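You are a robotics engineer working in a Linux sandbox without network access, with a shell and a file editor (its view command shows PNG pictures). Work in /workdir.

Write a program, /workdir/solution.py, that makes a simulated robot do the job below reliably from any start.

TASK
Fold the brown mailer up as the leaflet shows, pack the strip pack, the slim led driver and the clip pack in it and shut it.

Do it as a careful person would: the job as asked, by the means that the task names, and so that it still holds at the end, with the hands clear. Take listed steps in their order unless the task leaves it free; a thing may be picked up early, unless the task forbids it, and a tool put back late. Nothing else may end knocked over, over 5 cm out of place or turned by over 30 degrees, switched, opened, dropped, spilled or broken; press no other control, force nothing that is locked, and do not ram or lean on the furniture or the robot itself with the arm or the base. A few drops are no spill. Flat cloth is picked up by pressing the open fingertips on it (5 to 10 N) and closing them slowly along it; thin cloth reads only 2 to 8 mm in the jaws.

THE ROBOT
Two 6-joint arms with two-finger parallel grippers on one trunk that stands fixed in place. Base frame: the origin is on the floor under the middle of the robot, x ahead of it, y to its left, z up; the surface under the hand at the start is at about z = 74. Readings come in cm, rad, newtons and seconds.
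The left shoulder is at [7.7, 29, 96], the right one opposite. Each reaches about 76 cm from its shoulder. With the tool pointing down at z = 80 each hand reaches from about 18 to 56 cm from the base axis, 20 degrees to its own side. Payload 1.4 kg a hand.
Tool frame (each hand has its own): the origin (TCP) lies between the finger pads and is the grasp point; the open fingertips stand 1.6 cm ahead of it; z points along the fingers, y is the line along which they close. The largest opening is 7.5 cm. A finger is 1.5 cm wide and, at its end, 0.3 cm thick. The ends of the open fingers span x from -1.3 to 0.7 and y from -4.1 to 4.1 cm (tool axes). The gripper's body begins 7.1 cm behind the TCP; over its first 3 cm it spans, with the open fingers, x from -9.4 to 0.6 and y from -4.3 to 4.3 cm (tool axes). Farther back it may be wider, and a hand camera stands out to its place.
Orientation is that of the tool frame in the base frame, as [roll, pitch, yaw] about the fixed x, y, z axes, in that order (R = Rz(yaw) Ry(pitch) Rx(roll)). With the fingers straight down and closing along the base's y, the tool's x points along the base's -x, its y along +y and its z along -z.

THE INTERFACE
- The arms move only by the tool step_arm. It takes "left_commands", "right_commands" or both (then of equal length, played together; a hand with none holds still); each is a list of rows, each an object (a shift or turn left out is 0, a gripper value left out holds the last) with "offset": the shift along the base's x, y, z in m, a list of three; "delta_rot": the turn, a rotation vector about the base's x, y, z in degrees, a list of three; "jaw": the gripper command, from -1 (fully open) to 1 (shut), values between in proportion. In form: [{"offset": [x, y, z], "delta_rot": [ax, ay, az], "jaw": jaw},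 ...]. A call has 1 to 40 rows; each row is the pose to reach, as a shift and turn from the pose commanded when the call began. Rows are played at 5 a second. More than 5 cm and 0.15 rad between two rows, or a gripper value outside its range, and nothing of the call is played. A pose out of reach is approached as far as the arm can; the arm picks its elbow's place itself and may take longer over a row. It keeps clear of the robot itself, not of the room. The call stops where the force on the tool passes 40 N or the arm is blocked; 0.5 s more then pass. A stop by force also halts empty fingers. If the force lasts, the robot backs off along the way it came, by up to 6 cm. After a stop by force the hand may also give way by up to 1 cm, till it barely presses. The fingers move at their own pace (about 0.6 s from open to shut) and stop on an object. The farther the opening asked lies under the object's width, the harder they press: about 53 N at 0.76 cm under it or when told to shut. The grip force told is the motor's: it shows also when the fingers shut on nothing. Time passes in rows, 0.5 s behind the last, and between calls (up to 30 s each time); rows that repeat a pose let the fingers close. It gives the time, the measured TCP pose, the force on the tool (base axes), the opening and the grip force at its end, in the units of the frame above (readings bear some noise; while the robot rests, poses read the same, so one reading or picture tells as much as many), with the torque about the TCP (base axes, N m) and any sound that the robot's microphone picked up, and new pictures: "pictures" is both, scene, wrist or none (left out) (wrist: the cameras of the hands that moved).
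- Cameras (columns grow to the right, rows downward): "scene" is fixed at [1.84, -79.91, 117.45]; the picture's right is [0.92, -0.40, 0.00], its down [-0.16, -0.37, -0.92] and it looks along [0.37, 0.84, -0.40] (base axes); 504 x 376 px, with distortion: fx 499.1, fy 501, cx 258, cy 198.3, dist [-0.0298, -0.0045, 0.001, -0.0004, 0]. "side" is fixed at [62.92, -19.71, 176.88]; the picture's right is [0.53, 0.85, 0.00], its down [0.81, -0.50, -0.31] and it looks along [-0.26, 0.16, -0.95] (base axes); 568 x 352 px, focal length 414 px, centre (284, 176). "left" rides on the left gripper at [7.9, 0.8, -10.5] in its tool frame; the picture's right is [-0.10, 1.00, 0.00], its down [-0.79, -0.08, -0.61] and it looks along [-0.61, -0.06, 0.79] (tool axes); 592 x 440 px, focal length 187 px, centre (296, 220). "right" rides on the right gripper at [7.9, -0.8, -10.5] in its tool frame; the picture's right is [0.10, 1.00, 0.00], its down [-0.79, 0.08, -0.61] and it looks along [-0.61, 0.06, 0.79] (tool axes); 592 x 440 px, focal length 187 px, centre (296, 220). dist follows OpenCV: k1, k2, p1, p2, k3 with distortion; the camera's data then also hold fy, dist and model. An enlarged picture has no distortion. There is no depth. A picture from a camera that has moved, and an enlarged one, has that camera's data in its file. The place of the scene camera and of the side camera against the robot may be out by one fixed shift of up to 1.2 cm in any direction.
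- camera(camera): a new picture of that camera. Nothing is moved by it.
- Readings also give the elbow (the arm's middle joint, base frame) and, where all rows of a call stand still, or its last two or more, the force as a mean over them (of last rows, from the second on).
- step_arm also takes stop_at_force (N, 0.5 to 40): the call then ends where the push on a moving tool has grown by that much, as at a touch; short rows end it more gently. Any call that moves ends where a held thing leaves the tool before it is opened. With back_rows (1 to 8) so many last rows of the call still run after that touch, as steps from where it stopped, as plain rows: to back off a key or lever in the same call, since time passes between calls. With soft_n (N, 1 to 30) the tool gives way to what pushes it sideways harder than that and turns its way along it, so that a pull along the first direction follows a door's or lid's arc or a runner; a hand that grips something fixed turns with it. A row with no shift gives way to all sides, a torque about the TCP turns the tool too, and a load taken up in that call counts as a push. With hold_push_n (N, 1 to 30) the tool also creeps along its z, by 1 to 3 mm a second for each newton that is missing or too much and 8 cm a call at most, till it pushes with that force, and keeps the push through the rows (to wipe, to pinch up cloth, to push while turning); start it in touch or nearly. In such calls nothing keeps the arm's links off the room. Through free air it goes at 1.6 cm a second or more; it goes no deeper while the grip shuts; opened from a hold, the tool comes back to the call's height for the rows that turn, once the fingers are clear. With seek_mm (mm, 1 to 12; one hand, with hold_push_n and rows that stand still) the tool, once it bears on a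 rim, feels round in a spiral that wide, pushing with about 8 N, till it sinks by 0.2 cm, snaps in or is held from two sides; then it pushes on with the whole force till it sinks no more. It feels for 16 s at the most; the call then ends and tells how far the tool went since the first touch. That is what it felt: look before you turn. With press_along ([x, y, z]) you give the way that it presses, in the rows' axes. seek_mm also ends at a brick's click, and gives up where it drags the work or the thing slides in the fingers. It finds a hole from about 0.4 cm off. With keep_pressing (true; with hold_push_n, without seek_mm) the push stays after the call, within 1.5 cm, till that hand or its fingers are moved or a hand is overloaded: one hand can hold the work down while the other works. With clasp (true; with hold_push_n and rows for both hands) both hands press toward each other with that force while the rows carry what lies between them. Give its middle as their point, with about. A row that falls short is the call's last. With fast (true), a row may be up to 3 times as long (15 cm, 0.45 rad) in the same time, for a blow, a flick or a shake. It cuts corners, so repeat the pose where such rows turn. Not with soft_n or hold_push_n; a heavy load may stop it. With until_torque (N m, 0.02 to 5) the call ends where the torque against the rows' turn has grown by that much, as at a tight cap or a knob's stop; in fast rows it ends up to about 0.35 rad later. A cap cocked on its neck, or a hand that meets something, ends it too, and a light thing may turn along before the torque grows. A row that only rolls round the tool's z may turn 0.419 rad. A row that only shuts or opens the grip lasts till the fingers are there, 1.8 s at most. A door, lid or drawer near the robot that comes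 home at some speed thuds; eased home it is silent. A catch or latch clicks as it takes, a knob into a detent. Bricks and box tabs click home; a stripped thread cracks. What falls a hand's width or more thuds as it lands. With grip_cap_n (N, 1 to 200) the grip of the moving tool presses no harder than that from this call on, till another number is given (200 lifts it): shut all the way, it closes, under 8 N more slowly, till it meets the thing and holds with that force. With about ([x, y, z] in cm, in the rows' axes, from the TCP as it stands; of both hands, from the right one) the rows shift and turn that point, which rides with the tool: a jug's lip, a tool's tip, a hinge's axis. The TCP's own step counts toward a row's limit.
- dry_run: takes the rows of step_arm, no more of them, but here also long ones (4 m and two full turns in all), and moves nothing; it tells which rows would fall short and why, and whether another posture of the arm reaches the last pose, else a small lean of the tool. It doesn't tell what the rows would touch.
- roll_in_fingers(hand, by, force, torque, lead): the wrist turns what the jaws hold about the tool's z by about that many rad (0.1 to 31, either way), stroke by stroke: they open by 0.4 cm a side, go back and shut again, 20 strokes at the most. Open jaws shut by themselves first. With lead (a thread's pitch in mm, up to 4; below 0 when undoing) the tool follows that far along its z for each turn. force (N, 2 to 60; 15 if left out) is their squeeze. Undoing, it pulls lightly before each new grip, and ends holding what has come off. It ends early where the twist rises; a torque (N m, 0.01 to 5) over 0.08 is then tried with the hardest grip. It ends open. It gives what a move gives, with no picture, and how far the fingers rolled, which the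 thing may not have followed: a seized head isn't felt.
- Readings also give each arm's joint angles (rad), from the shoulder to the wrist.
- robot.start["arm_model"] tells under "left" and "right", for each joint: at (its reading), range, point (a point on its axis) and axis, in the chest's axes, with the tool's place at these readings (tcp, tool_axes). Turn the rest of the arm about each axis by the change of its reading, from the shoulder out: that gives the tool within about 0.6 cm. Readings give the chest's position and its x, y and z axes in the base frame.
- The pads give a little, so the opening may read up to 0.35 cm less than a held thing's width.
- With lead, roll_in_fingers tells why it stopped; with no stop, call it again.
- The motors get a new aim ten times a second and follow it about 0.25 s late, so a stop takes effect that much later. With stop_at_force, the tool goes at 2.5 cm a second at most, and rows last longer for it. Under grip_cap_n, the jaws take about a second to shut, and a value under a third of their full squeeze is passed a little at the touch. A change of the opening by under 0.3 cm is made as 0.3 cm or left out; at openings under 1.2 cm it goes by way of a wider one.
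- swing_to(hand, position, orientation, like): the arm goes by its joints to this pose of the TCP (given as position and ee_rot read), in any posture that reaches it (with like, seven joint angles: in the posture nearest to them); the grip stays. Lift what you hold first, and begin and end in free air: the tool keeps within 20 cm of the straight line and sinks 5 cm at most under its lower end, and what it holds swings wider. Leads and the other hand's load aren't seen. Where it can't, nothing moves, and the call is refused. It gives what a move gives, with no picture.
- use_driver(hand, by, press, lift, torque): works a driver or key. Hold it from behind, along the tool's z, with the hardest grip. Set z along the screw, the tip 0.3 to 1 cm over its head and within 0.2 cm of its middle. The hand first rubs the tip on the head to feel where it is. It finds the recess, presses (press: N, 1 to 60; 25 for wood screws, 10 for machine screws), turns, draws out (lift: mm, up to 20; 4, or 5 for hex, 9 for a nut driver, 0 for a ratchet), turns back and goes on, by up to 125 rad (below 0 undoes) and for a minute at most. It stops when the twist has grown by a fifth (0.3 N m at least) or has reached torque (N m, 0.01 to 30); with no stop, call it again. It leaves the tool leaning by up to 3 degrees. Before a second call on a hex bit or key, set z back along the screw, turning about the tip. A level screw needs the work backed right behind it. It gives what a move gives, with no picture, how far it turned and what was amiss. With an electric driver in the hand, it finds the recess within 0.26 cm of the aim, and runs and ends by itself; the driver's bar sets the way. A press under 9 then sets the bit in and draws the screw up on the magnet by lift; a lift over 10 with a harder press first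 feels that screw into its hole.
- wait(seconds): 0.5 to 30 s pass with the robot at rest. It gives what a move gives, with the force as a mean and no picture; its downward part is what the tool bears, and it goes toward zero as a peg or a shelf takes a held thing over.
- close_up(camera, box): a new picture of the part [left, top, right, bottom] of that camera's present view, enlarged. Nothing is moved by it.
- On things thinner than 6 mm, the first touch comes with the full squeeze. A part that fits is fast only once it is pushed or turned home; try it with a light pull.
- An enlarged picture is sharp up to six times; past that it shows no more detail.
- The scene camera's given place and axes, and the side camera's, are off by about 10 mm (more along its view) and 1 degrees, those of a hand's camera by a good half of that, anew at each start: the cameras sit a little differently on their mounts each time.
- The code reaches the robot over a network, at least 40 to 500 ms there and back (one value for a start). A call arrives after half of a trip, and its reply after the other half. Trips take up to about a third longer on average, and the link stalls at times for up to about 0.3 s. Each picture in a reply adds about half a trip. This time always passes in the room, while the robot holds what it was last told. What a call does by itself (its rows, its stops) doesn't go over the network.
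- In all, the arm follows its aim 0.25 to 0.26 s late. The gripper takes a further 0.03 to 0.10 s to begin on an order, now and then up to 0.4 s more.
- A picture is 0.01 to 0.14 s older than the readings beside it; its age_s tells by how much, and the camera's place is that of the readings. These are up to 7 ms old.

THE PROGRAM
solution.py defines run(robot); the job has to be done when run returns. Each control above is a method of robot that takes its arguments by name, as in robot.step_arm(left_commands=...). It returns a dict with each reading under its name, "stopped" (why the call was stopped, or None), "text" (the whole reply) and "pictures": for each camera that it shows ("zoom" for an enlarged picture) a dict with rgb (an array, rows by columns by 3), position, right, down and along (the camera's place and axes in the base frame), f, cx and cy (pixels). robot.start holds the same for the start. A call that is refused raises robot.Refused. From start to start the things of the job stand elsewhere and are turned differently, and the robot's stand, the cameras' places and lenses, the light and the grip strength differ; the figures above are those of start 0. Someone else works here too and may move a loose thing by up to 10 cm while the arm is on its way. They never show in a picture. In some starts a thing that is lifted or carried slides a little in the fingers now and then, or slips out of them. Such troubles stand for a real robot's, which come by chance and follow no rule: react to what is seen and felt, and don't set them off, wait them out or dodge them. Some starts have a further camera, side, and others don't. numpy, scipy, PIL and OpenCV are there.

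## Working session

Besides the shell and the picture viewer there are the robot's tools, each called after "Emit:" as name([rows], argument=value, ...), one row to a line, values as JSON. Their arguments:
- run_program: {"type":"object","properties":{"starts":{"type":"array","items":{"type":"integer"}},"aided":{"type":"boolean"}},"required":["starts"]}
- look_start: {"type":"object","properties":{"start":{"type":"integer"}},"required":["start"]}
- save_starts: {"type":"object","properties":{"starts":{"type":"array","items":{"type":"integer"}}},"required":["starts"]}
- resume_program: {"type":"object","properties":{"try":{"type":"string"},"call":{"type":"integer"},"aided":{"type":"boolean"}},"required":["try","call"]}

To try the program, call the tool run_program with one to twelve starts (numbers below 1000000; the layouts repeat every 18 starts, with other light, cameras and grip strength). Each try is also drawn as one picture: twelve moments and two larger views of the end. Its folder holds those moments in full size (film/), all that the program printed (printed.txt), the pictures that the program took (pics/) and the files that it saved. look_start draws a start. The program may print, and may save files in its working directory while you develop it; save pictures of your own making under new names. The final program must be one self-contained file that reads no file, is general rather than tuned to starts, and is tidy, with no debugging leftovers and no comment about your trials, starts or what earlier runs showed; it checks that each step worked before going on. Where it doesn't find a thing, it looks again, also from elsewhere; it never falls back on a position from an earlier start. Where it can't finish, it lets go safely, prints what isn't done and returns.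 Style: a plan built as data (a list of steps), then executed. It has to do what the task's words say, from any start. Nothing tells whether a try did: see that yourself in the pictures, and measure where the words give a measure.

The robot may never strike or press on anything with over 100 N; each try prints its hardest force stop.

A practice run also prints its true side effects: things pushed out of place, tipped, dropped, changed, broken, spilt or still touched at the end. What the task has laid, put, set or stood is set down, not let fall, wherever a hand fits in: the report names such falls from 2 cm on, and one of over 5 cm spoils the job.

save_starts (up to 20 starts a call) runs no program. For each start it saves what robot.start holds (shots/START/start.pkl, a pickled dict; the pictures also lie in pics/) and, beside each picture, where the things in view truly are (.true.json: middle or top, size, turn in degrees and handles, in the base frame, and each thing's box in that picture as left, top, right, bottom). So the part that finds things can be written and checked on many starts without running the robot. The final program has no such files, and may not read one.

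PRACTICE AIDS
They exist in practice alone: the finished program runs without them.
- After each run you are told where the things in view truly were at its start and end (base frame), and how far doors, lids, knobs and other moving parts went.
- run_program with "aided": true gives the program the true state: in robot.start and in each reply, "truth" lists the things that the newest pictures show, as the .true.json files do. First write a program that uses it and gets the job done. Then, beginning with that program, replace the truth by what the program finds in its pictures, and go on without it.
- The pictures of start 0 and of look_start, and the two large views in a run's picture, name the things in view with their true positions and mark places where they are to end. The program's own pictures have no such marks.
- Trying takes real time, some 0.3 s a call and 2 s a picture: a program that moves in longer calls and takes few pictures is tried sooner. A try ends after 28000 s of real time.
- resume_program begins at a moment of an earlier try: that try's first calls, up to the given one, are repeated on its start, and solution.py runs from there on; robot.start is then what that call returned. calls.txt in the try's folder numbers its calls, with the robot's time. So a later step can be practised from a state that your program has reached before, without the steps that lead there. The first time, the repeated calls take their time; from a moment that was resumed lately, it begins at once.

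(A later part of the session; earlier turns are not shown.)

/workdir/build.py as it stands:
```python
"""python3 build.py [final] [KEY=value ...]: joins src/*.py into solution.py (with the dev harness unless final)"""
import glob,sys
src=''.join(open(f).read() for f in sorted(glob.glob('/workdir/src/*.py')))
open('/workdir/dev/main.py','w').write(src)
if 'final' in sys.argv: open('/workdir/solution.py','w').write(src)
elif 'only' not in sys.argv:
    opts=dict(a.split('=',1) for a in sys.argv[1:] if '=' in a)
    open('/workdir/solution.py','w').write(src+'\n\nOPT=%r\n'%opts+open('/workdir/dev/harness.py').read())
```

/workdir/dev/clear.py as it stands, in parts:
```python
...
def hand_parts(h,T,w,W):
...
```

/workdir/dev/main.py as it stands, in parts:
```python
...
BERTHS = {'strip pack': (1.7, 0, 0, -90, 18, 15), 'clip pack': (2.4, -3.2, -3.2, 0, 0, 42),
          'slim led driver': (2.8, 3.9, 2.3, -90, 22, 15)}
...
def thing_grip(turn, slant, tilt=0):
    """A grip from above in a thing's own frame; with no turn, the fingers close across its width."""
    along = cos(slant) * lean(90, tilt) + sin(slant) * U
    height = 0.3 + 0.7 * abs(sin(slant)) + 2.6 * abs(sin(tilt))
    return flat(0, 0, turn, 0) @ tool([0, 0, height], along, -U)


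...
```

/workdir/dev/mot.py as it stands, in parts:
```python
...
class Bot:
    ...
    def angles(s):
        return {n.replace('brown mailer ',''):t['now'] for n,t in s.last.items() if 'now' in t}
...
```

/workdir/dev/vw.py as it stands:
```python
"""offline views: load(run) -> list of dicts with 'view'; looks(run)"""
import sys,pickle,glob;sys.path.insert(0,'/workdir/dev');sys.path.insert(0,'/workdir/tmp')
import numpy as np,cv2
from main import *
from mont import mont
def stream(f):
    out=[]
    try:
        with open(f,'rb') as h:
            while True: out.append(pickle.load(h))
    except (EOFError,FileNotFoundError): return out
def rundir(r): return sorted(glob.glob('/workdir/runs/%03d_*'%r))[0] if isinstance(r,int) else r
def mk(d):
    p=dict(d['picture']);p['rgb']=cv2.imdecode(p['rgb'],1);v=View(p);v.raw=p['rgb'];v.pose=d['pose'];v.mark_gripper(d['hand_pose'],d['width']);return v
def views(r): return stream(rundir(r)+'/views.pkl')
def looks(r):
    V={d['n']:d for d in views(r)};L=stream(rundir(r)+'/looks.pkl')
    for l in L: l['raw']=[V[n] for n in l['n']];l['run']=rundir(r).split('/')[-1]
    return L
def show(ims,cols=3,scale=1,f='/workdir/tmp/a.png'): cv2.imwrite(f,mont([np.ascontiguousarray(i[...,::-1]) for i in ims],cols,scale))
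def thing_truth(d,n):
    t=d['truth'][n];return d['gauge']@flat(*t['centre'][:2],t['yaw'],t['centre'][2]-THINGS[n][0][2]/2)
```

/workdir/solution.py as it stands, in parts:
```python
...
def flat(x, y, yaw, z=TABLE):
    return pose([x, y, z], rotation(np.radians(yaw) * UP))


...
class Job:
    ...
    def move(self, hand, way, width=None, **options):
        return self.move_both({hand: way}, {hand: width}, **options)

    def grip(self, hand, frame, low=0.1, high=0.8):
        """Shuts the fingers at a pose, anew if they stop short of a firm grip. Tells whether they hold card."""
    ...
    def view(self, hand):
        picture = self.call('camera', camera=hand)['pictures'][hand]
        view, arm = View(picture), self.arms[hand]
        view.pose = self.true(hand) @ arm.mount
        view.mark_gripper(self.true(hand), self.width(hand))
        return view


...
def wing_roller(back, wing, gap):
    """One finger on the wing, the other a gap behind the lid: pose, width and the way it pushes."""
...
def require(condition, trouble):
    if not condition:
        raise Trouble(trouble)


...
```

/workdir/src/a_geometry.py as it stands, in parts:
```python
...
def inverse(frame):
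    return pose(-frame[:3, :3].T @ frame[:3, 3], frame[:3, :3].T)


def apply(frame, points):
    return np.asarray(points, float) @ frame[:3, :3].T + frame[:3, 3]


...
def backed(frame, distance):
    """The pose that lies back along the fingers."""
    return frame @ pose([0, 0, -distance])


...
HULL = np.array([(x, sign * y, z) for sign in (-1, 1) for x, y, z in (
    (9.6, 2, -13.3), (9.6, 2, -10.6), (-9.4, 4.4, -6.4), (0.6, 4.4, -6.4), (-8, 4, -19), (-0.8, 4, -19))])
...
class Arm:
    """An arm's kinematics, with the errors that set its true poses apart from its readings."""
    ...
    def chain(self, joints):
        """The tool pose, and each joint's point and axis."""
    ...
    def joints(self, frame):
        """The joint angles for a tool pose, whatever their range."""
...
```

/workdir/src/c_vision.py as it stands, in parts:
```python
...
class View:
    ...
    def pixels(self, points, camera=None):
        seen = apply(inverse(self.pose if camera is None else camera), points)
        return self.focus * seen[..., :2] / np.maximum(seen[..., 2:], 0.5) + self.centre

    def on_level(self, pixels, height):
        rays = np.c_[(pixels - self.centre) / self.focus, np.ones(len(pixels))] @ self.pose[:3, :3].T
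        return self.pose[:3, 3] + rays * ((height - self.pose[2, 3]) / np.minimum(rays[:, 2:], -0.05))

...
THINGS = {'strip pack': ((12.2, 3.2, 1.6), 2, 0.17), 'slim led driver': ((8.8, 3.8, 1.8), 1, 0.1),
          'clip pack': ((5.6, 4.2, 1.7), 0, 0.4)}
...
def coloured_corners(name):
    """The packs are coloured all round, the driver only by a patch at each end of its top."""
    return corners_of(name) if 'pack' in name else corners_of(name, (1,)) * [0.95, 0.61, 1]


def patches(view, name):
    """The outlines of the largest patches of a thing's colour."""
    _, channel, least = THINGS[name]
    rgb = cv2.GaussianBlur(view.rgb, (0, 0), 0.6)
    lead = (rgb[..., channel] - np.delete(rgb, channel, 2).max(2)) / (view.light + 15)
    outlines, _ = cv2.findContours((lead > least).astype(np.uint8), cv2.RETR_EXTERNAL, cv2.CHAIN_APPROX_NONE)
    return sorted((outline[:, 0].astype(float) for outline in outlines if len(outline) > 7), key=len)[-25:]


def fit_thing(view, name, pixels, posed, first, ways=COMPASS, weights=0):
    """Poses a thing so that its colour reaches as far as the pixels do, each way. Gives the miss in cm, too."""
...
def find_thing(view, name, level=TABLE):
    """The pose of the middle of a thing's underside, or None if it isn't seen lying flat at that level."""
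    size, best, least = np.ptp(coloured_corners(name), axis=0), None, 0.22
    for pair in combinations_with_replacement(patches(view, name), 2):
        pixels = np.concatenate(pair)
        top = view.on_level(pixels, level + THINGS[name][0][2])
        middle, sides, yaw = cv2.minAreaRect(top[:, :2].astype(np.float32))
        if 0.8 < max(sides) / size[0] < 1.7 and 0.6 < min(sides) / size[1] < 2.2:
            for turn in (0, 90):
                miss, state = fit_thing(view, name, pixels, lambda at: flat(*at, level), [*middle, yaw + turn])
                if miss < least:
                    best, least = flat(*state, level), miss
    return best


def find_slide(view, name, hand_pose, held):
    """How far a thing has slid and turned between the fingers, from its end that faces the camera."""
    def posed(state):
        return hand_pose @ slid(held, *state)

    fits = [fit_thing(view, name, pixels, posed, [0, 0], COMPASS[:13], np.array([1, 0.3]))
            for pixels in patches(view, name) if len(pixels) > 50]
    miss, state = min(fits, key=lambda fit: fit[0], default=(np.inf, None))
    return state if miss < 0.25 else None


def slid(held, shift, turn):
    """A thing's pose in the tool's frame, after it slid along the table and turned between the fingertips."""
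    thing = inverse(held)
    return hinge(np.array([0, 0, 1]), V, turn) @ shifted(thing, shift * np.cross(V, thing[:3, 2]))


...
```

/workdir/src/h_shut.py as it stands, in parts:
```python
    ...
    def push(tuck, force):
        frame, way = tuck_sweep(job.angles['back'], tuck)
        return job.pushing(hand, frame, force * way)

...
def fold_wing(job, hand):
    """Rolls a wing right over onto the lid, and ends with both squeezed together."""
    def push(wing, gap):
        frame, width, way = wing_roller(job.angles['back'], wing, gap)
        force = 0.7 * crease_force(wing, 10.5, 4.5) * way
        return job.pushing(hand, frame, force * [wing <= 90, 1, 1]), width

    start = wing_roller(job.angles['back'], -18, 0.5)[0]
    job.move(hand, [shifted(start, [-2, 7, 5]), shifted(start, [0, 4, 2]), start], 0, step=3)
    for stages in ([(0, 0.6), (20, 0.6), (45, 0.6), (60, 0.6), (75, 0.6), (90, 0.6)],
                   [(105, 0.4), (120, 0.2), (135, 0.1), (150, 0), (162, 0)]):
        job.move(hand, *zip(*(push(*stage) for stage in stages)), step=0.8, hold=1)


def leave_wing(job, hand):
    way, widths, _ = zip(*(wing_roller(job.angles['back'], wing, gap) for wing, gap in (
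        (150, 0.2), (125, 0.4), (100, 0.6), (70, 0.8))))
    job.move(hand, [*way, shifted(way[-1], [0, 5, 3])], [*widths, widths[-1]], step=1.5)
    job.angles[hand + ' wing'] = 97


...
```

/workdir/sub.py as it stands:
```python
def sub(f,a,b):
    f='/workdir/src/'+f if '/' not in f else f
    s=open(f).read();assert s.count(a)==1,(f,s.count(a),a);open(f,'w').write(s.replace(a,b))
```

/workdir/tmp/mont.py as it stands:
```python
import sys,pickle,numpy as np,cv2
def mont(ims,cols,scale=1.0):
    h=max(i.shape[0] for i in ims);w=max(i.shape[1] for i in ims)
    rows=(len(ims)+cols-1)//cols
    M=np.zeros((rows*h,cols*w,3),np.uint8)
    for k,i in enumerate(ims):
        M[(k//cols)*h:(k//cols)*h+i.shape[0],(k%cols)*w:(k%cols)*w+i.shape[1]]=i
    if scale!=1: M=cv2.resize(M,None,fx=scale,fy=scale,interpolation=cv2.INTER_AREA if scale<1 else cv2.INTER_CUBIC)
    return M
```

```bash
cd /workdir && python3 build.py only && cat > tmp/t5.py <<'E'
import sys;sys.path.insert(0,'/workdir/dev')
from vw import *
import clear
np.set_printoptions(precision=1,suppress=True)
d=views('/workdir/runs/080_start4')[-1]
T=d['read'];print(T)
print(apply(T,HULL))
a=Arm('left',np.eye(4));q=a.joints(T);print(np.round(q,2));print(a.chain(q)[1])
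for n,p in clear.hand_parts('left',backed(T,-2),7.5,np.eye(4)).items(): print(n,p.min(0),p.max(0))
E
python3 tmp/t5.py; grep -h -A4 dry_run runs/028_start2/calls.txt | head -8 | cut -c1-300; grep -rh "fall short\|all rows" runs/0[0-3]*/*.txt | cut -c1-260 | sort | uniq -c | sort -rn | head -5
```

```text
[[-0.3  1.   0.1 21.8]
 [ 0.9  0.3 -0.2 33.7]
 [-0.2  0.  -1.  84.3]
 [ 0.   0.   0.   1. ]]
[[ 16.   44.9  94.9]
 [ 16.2  44.3  92.3]
 [ 19.7  25.   92.6]
 [ 16.9  34.3  90.3]
 [ 18.6  29.1 104.5]
 [ 16.6  35.8 102.8]
 [ 19.8  46.   95. ]
 [ 20.1  45.5  92.4]
 [ 28.1  27.6  92.8]
 [ 25.3  36.9  90.4]
 [ 26.3  31.5 104.7]
 [ 24.2  38.2 103. ]]
[-0.2 -0.3  2.6  0.8  1.3 -1.5]
[[  6.   30.   92. ]
 [  8.   30.4  96. ]
 [ -0.4  28.7 121. ]
 [ 21.3  33.1 108.8]
 [ 21.6  33.2 101.5]
 [ 21.9  32.4  98. ]]
tip+ [25.5 33.2 80.7] [26.3 34.8 81.7]
fin+ [24.8 26.7 81.6] [30.2 37.  90.8]
tip- [18.  30.8 80.5] [18.8 32.5 81.5]
fin- [15.3 23.8 81.4] [20.6 34.  90.6]
rail [16.9 24.6 88.3] [28.3 37.  92.9]
cyl [18.7 28.2 91. ] [ 25.4  36.1 103. ]
cam [17.8 34.5 90.4] [21.3 45.6 94.6]
j5 [24.1 29.9 96.3] [ 31.2  37.6 103.4]
j4 [ 17.3  28.1 103.3] [ 25.6  37.2 110.5]
arm [ -0.8  26.  104.3] [ 23.3  35.8 124.1]
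55 127.7 s dry_run
56 127.9 s dry_run
57 128.2 s dry_run
58 128.4 s dry_run
59 128.6 s dry_run
60 128.9 s dry_run
61 129.1 s dry_run
62 129.3 s dry_run
      1 {'stopped': None, 'text': 'left hand would fall short: row 1 (row 1: joint 4 at its end (1 is at the shoulder); short by 87.0 cm and 0.0 rad; no clear posture reaches the last pose from here)', 'left hand would fall short': 'row 1 (row 1: joint 4 at its end (1
      1 limit 40 90 5 45 left hand would fall short: row 1 (row 1: the arm would meet the other arm; short by 7.2 cm and 0.925 rad; no clear posture reaches the last pose from
      1 limit 40 90 20 29.7 left hand would fall short: row 1 (row 1: the arm would meet the robot's body; short by 0.5 cm and 0.035 rad; no clear posture reaches the last pose f
      1 limit 40 180 5 45 left hand would fall short: row 1 (row 1: the arm would meet the other arm; short by 4.0 cm and 0.244 rad; no clear posture reaches the last pose from
      1 limit 40 180 20 33.0 left hand would fall short: row 1 (row 1: the arm would meet the robot's body; short by 1.2 cm and 0.052 rad; no clear posture reaches the last pose f
```

```bash
cd /workdir && cat > tmp/t6.py <<'E'
import sys,time;sys.path.insert(0,'/workdir/dev')
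from vw import *
np.set_printoptions(precision=2,suppress=True)
ims=[]
for r in sorted(glob.glob('/workdir/runs/0[78][0789]_*')):
  for d in views(r):
    if not d['title'].startswith('pack'): continue
    name=d['title'][9:]
    if abs(d['width']-THINGS[name][0][1])>.5 or d['hand_pose'][2,3]<80: continue
    v=mk(d);held=thing_grip(0,BERTHS[name][-1]);t=d['truth'][name]
    c=apply(d['gauge'],t['centre']);loc=apply(inverse(d['hand_pose']),c)
    s=find_slide(v,name,d['hand_pose'],held)
    est=None if s is None else apply(slid(held,*s),[0,0,THINGS[name][0][2]/2])
    print(r[-11:],d['n'],name[:5],'true',loc,'tilt %.0f'%t['tilt'],'nominal',apply(inverse(held),[0,0,THINGS[name][0][2]/2]),'est',est,s)
    im=np.ascontiguousarray(v.raw).copy()
    if s is not None:
        for p in v.pixels(apply(d['hand_pose']@slid(held,*s),coloured_corners(name))): cv2.circle(im,tuple(int(a) for a in p),2,(255,255,0),-1)
    ims.append(im[120:,100:500])
show(ims[:12],4,.8)
E
python3 tmp/t6.py
```

```text
/078_start2 241 strip true [0.09 0.15 1.16] tilt 18 nominal [-0.    0.    1.29] est [0.02 0.   1.28] [-0.05 -4.5 ]
/078_start2 261 clip  true [0.67 0.03 1.32] tilt 0 nominal [0.03 0.   1.54] est [0.46 0.   1.12] [-0.57  4.55]
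/078_start2 278 slim  true [-0.06 -0.09  1.42] tilt 22 nominal [-0.03  0.    1.2 ] est [-7.57  0.    3.49] [7.89 1.93]
/079_start0 257 strip true [-0.    0.22  0.99] tilt 19 nominal [-0.    0.    1.29] est [-0.08  0.    1.31] [0.08 0.19]
/079_start0 277 clip  true [ 0.23 -0.01  1.32] tilt 1 nominal [0.03 0.   1.54] est [0.13 0.   1.48] [-0.07  5.53]
/079_start0 294 slim  true [-0.26 -0.17  1.05] tilt 22 nominal [-0.03  0.    1.2 ] est [-7.86  0.    3.28] [ 8.1  -0.07]
079_start14 268 strip true [0.14 0.22 0.85] tilt 18 nominal [-0.    0.    1.29] est [-0.01  0.    1.3 ] [0.02 2.62]
079_start14 288 clip  true [-0.23  0.26  1.42] tilt 0 nominal [0.03 0.   1.54] est [-0.48  0.    1.96] [ 0.65 -1.56]
079_start14 305 slim  true [-0.39 -0.11  0.71] tilt 23 nominal [-0.03  0.    1.2 ] est [-8.6   0.    3.62] [8.91 0.82]
/080_start1 271 strip true [ 5.54  0.36 -0.12] tilt 19 nominal [-0.    0.    1.29] est None None
/080_start1 305 clip  true [0.65 0.   1.39] tilt 2 nominal [0.03 0.   1.54] est [0.42 0.   1.18] [-0.54 -1.11]
/080_start1 324 slim  true [0.14 0.05 1.26] tilt 22 nominal [-0.03  0.    1.2 ] est [-7.55  0.    3.21] [7.79 0.02]
080_start11 296 strip true [-0.13  0.11  1.21] tilt 19 nominal [-0.    0.    1.29] est [-0.16  0.    1.32] [ 0.15 -2.5 ]
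080_start11 316 clip  true [ 0.28 -0.02  1.61] tilt 1 nominal [0.03 0.   1.54] est [-0.08  0.    1.62] [ 0.12 -1.42]
080_start11 333 slim  true [-0.17 -0.16  1.41] tilt 22 nominal [-0.03  0.    1.2 ] est [-7.41  0.    3.39] [7.71 1.55]
080_start16 300 strip true [-0.29  0.19  1.4 ] tilt 18 nominal [-0.    0.    1.29] est [-0.12  0.    1.32] [ 0.11 -2.24]
080_start16 320 clip  true [0.33 0.02 1.56] tilt 1 nominal [0.03 0.   1.54] est [-0.03  0.    1.6 ] [0.1  1.58]
080_start16 337 slim  true [-0.23 -0.05  1.16] tilt 22 nominal [-0.03  0.    1.2 ] est [-7.87  0.    3.29] [ 8.12 -0.05]
```

```bash
cd /workdir && cat > tmp/t7.py <<'E'
import sys,time;sys.path.insert(0,'/workdir/dev')
from vw import *
np.set_printoptions(precision=2,suppress=True)
ims=[]
for r,n,name in (('080_start11',338,1),('080_start16',342,1),('080_start4',71,1),('080_start4',78,1),('080_start1',72,1),('079_start14',64,1),('079_start14',66,2),('080_start4',78,2)):
    name=list(THINGS)[name];d=[d for d in views('/workdir/runs/'+r) if d['n']==n][0];v=mk(d);P=thing_truth(d,name)
    c=v.pixels(P[:3,3]).astype(int);im=cv2.resize(np.clip(v.rgb,0,255).astype(np.uint8),None,fx=3,fy=3,interpolation=cv2.INTER_NEAREST)
    for o in patches(v,name): cv2.polylines(im,[(o*3+1).astype(np.int32)],True,(255,255,0),1)
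    im=cv2.copyMakeBorder(im,150,150,150,150,0);ims.append(im[c[1]*3:c[1]*3+300,c[0]*3:c[0]*3+300])
    print(r,n,len(patches(v,name)),[len(o) for o in patches(v,name)][-5:])
show(ims,4,1)
E
python3 tmp/t7.py
```

```text
080_start11 338 2 [42, 54]
080_start16 342 2 [52, 56]
080_start4 71 2 [30, 38]
080_start4 78 2 [44, 45]
080_start1 72 1 [39]
079_start14 64 1 [42]
079_start14 66 1 [159]
080_start4 78 1 [213]
```

View /workdir/tmp/a.png

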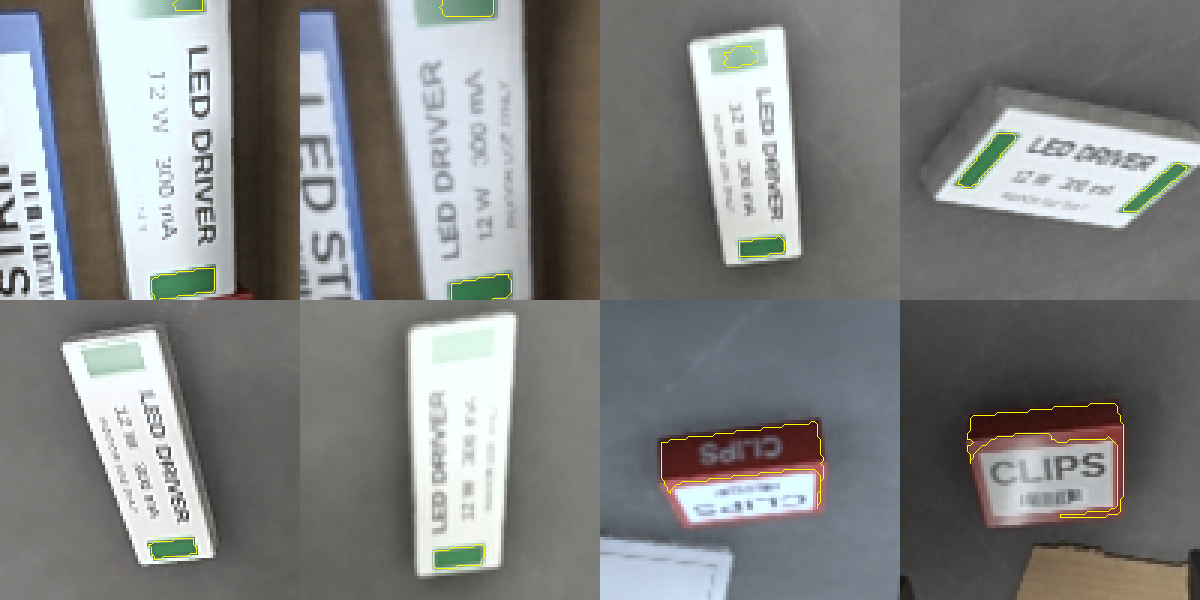

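```bash
cd /workdir && python3 - <<'E'
from sub import sub
sub('c_vision.py','''def patches(view, name):
    """The outlines of the largest patches of a thing's colour."""
    _, channel, least = THINGS[name]
    rgb = cv2.GaussianBlur(view.rgb, (0, 0), 0.6)
    lead = (rgb[..., channel] - np.delete(rgb, channel, 2).max(2)) / (view.light + 15)
    outlines, _ = cv2.findContours((lead > least).astype(np.uint8), cv2.RETR_EXTERNAL, cv2.CHAIN_APPROX_NONE)
    return sorted((outline[:, 0].astype(float) for outline in outlines if len(outline) > 7), key=len)[-25:]
''','''def patches(view, name):
    """Lists of the largest outlines of a thing's colour: where it is full, then also where glare pales it."""
    _, channel, full = THINGS[name]
    rgb = cv2.GaussianBlur(view.rgb, (0, 0), 0.6)
    lead = (rgb[..., channel] - np.delete(rgb, channel, 2).max(2)) / (view.light + 15)
    for least in (full, 0.6 * full, 0.35 * full):
        outlines, _ = cv2.findContours((lead > least).astype(np.uint8), cv2.RETR_EXTERNAL, cv2.CHAIN_APPROX_NONE)
        yield sorted((outline[:, 0].astype(float) for outline in outlines if len(outline) > 7), key=len)[-20:]
''')
sub('c_vision.py','''    size, best, least = np.ptp(coloured_corners(name), axis=0), None, 0.22
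    for pair in combinations_with_replacement(patches(view, name), 2):
        pixels = np.concatenate(pair)
        top = view.on_level(pixels, level + THINGS[name][0][2])
        middle, sides, yaw = cv2.minAreaRect(top[:, :2].astype(np.float32))
        if 0.8 < max(sides) / size[0] < 1.7 and 0.6 < min(sides) / size[1] < 2.2:
            for turn in (0, 90):
                miss, state = fit_thing(view, name, pixels, lambda at: flat(*at, level), [*middle, yaw + turn])
                if miss < least:
                    best, least = flat(*state, level), miss
    return best
''','''    size, best, least = np.ptp(coloured_corners(name), axis=0), None, 0.22
    for outlines in patches(view, name):
        for pair in combinations_with_replacement(outlines, 2):
            pixels = np.concatenate(pair)
            top = view.on_level(pixels, level + THINGS[name][0][2])
            middle, sides, yaw = cv2.minAreaRect(top[:, :2].astype(np.float32))
            if 0.8 < max(sides) / size[0] < 1.7 and 0.6 < min(sides) / size[1] < 2.2:
                for turn in (0, 90):
                    miss, state = fit_thing(view, name, pixels, lambda at: flat(*at, level), [*middle, yaw + turn])
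                    if miss < least:
                        best, least = flat(*state, level), miss
        if best is not None:
            return best
    return None
''')
sub('c_vision.py','''            for pixels in patches(view, name) if len(pixels) > 50]
    miss, state = min(fits, key=lambda fit: fit[0], default=(np.inf, None))
    return state if miss < 0.25 else None
''','''            for outlines in patches(view, name) for pixels in outlines if len(pixels) > 50]
    miss, state = min(fits, key=lambda fit: fit[0] + 0.04 * abs(fit[1][0]), default=(np.inf, None))
    return state if miss < 0.25 else None
''')
sub('h_shut.py',"(150, 0), (162, 0)]):\n        job.move(hand, *zip(*(push(*stage) for stage in stages)), step=0.8, hold=1)\n",
"(150, 0), (168, 0)]):\n        job.move(hand, *zip(*(push(*stage) for stage in stages)), step=0.8, hold=1)\n    require(job.grip(hand, wing_roller(job.angles['back'], 170, 0)[0], 0.35, 1.3), f'the {hand} wing did not fold')\n")
sub('h_shut.py',"(150, 0.2), (125, 0.4)","(165, 0.2), (150, 0.2), (125, 0.4)")
E
python3 build.py only; python3 tmp/t4.py | cut -c1-1500; python3 tmp/t6.py | awk '{print $1,$2,$3,$(NF-2),$(NF-1),$NF}' | tr '\n' ';'; grep -n "165\|150" runs/079_start0/solution.py | grep -i "wing\|0\.2" | head
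```

```text
0.12 s each
strip pack 26 [0.14 0.22 0.31]
strip pack 36 [0.17 0.3  0.69]
slim led driver 21 [0.2  0.2  1.58]
slim led driver 94 [0.14 0.23 1.95]
clip pack 27 [0.38 0.3  1.42]
clip pack 95 [0.32 0.25 1.8 ]
missed [('/078_start2', 251, 'strip', 44), ('/078_start2', 252, 'strip', 44), ('/078_start2', 261, 'strip', 18), ('/078_start2', 268, 'strip', 44), ('/078_start2', 269, 'strip', 44), ('/078_start2', 285, 'strip', 44), ('/078_start2', 285, 'slim ', 44), ('/078_start2', 286, 'strip', 44), ('/079_start0', 58, 'slim ', 37), ('/079_start0', 267, 'strip', 42), ('/079_start0', 268, 'strip', 43), ('/079_start0', 277, 'strip', 17), ('/079_start0', 284, 'strip', 43), ('/079_start0', 285, 'strip', 43), ('/079_start0', 285, 'clip ', 43), ('/079_start0', 294, 'clip ', 26), ('/079_start0', 301, 'strip', 42), ('/079_start0', 301, 'slim ', 43), ('/079_start0', 302, 'strip', 43), ('/079_start0', 302, 'clip ', 43), ('079_start14', 278, 'strip', 43), ('079_start14', 279, 'strip', 44), ('079_start14', 288, 'strip', 17), ('079_start14', 295, 'strip', 43), ('079_start14', 296, 'strip', 44), ('079_start14', 296, 'clip ', 45), ('079_start14', 305, 'clip ', 26), ('079_start14', 312, 'strip', 43), ('079_start14', 312, 'slim ', 43), ('079_start14', 313, 'strip', 44), ('079_start14', 313, 'clip ', 44), ('/080_start1', 313, 'clip ', 44), ('/080_start1', 324, 'clip ', 23), ('080_start11', 306, 'strip', 43), ('080_start11', 307, 'strip', 42), ('080_start11', 316, 'strip', 17), ('080_start11', 323, 'strip', 43), ('080_start11', 324, 'strip', 42), ('080_start11', 324, 'clip ', 42), ('080_start11', 338, 'slim ', 22), ('080_start11', 340, 'strip', 43), ('080_start11', 340, 'slim ', 44), ('080_start11', 341, 's
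bad [('/078_start2', 236, 'slim ', 80, [95.9, 140.7], 82, np.float64(74.0)), ('/078_start2', 252, 'slim ', 78, [1.2, -0.8], -5, np.float64(74.0)), ('/079_start0', 252, 'slim ', 83, [139.9, -86.9], -3, np.float64(74.0)), ('/079_start0', 257, 'slim ', 54, [-26.8, 71.1], -75, np.float64(74.0)), ('079_start14', 279, 'slim ', 79, [0.4, 0.4], 13, np.float64(74.0)), ('079_start14', 296, 'slim ', 79, [0.2, 0.0], 14, np.float64(74.0)), ('/080_start1', 282, 'slim ', 72, [-0.3, 0.3], 14, np.float64(74.0)), ('/080_start1', 313, 'slim ', 73, [-0.2, -0.0], 13, np.float64(74.0)), ('080_start11', 307, 'slim ', 71, [-0.3, 0.1], 8, np.float64(74.0)), ('080_start11', 324, 'slim ', 71, [-0.1, -0.2], 8, np.float64(74.0))]
/078_start2 241 strip [-0.05 -4.5 ];/078_start2 261 clip 0.98] [-0.78 4.17];/078_start2 278 slim ] [0.01 1.28];/079_start0 257 strip 1.31] [0.08 0.19];/079_start0 277 clip 1.48] [-0.07 5.53];/079_start0 294 slim 1.24] [0.15 3.08];079_start14 268 strip ] [0.02 2.62];079_start14 288 clip [ 0.65 -1.56];079_start14 305 slim [ 1.09 -9.37];/080_start1 271 strip est None None;/080_start1 305 clip 1.18] [-0.54 -1.11];/080_start1 324 slim 1.19] [-0.01 2.23];080_start11 296 strip 0.15 -2.5 ];080_start11 316 clip [ 0.12 -1.42];080_start11 333 slim 1.23] [0.12 0.73];080_start16 300 strip [ 0.11 -2.24];080_start16 320 clip ] [0.1 1.58];080_start16 337 slim [0.41 0.9 ];1499:                   [(105, 0.4), (120, 0.2), (135, 0.1), (150, 0), (168, 0)]):
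1507:        (165, 0.2), (150, 0.2), (125, 0.4), (100, 0.6), (70, 0.8))))
```

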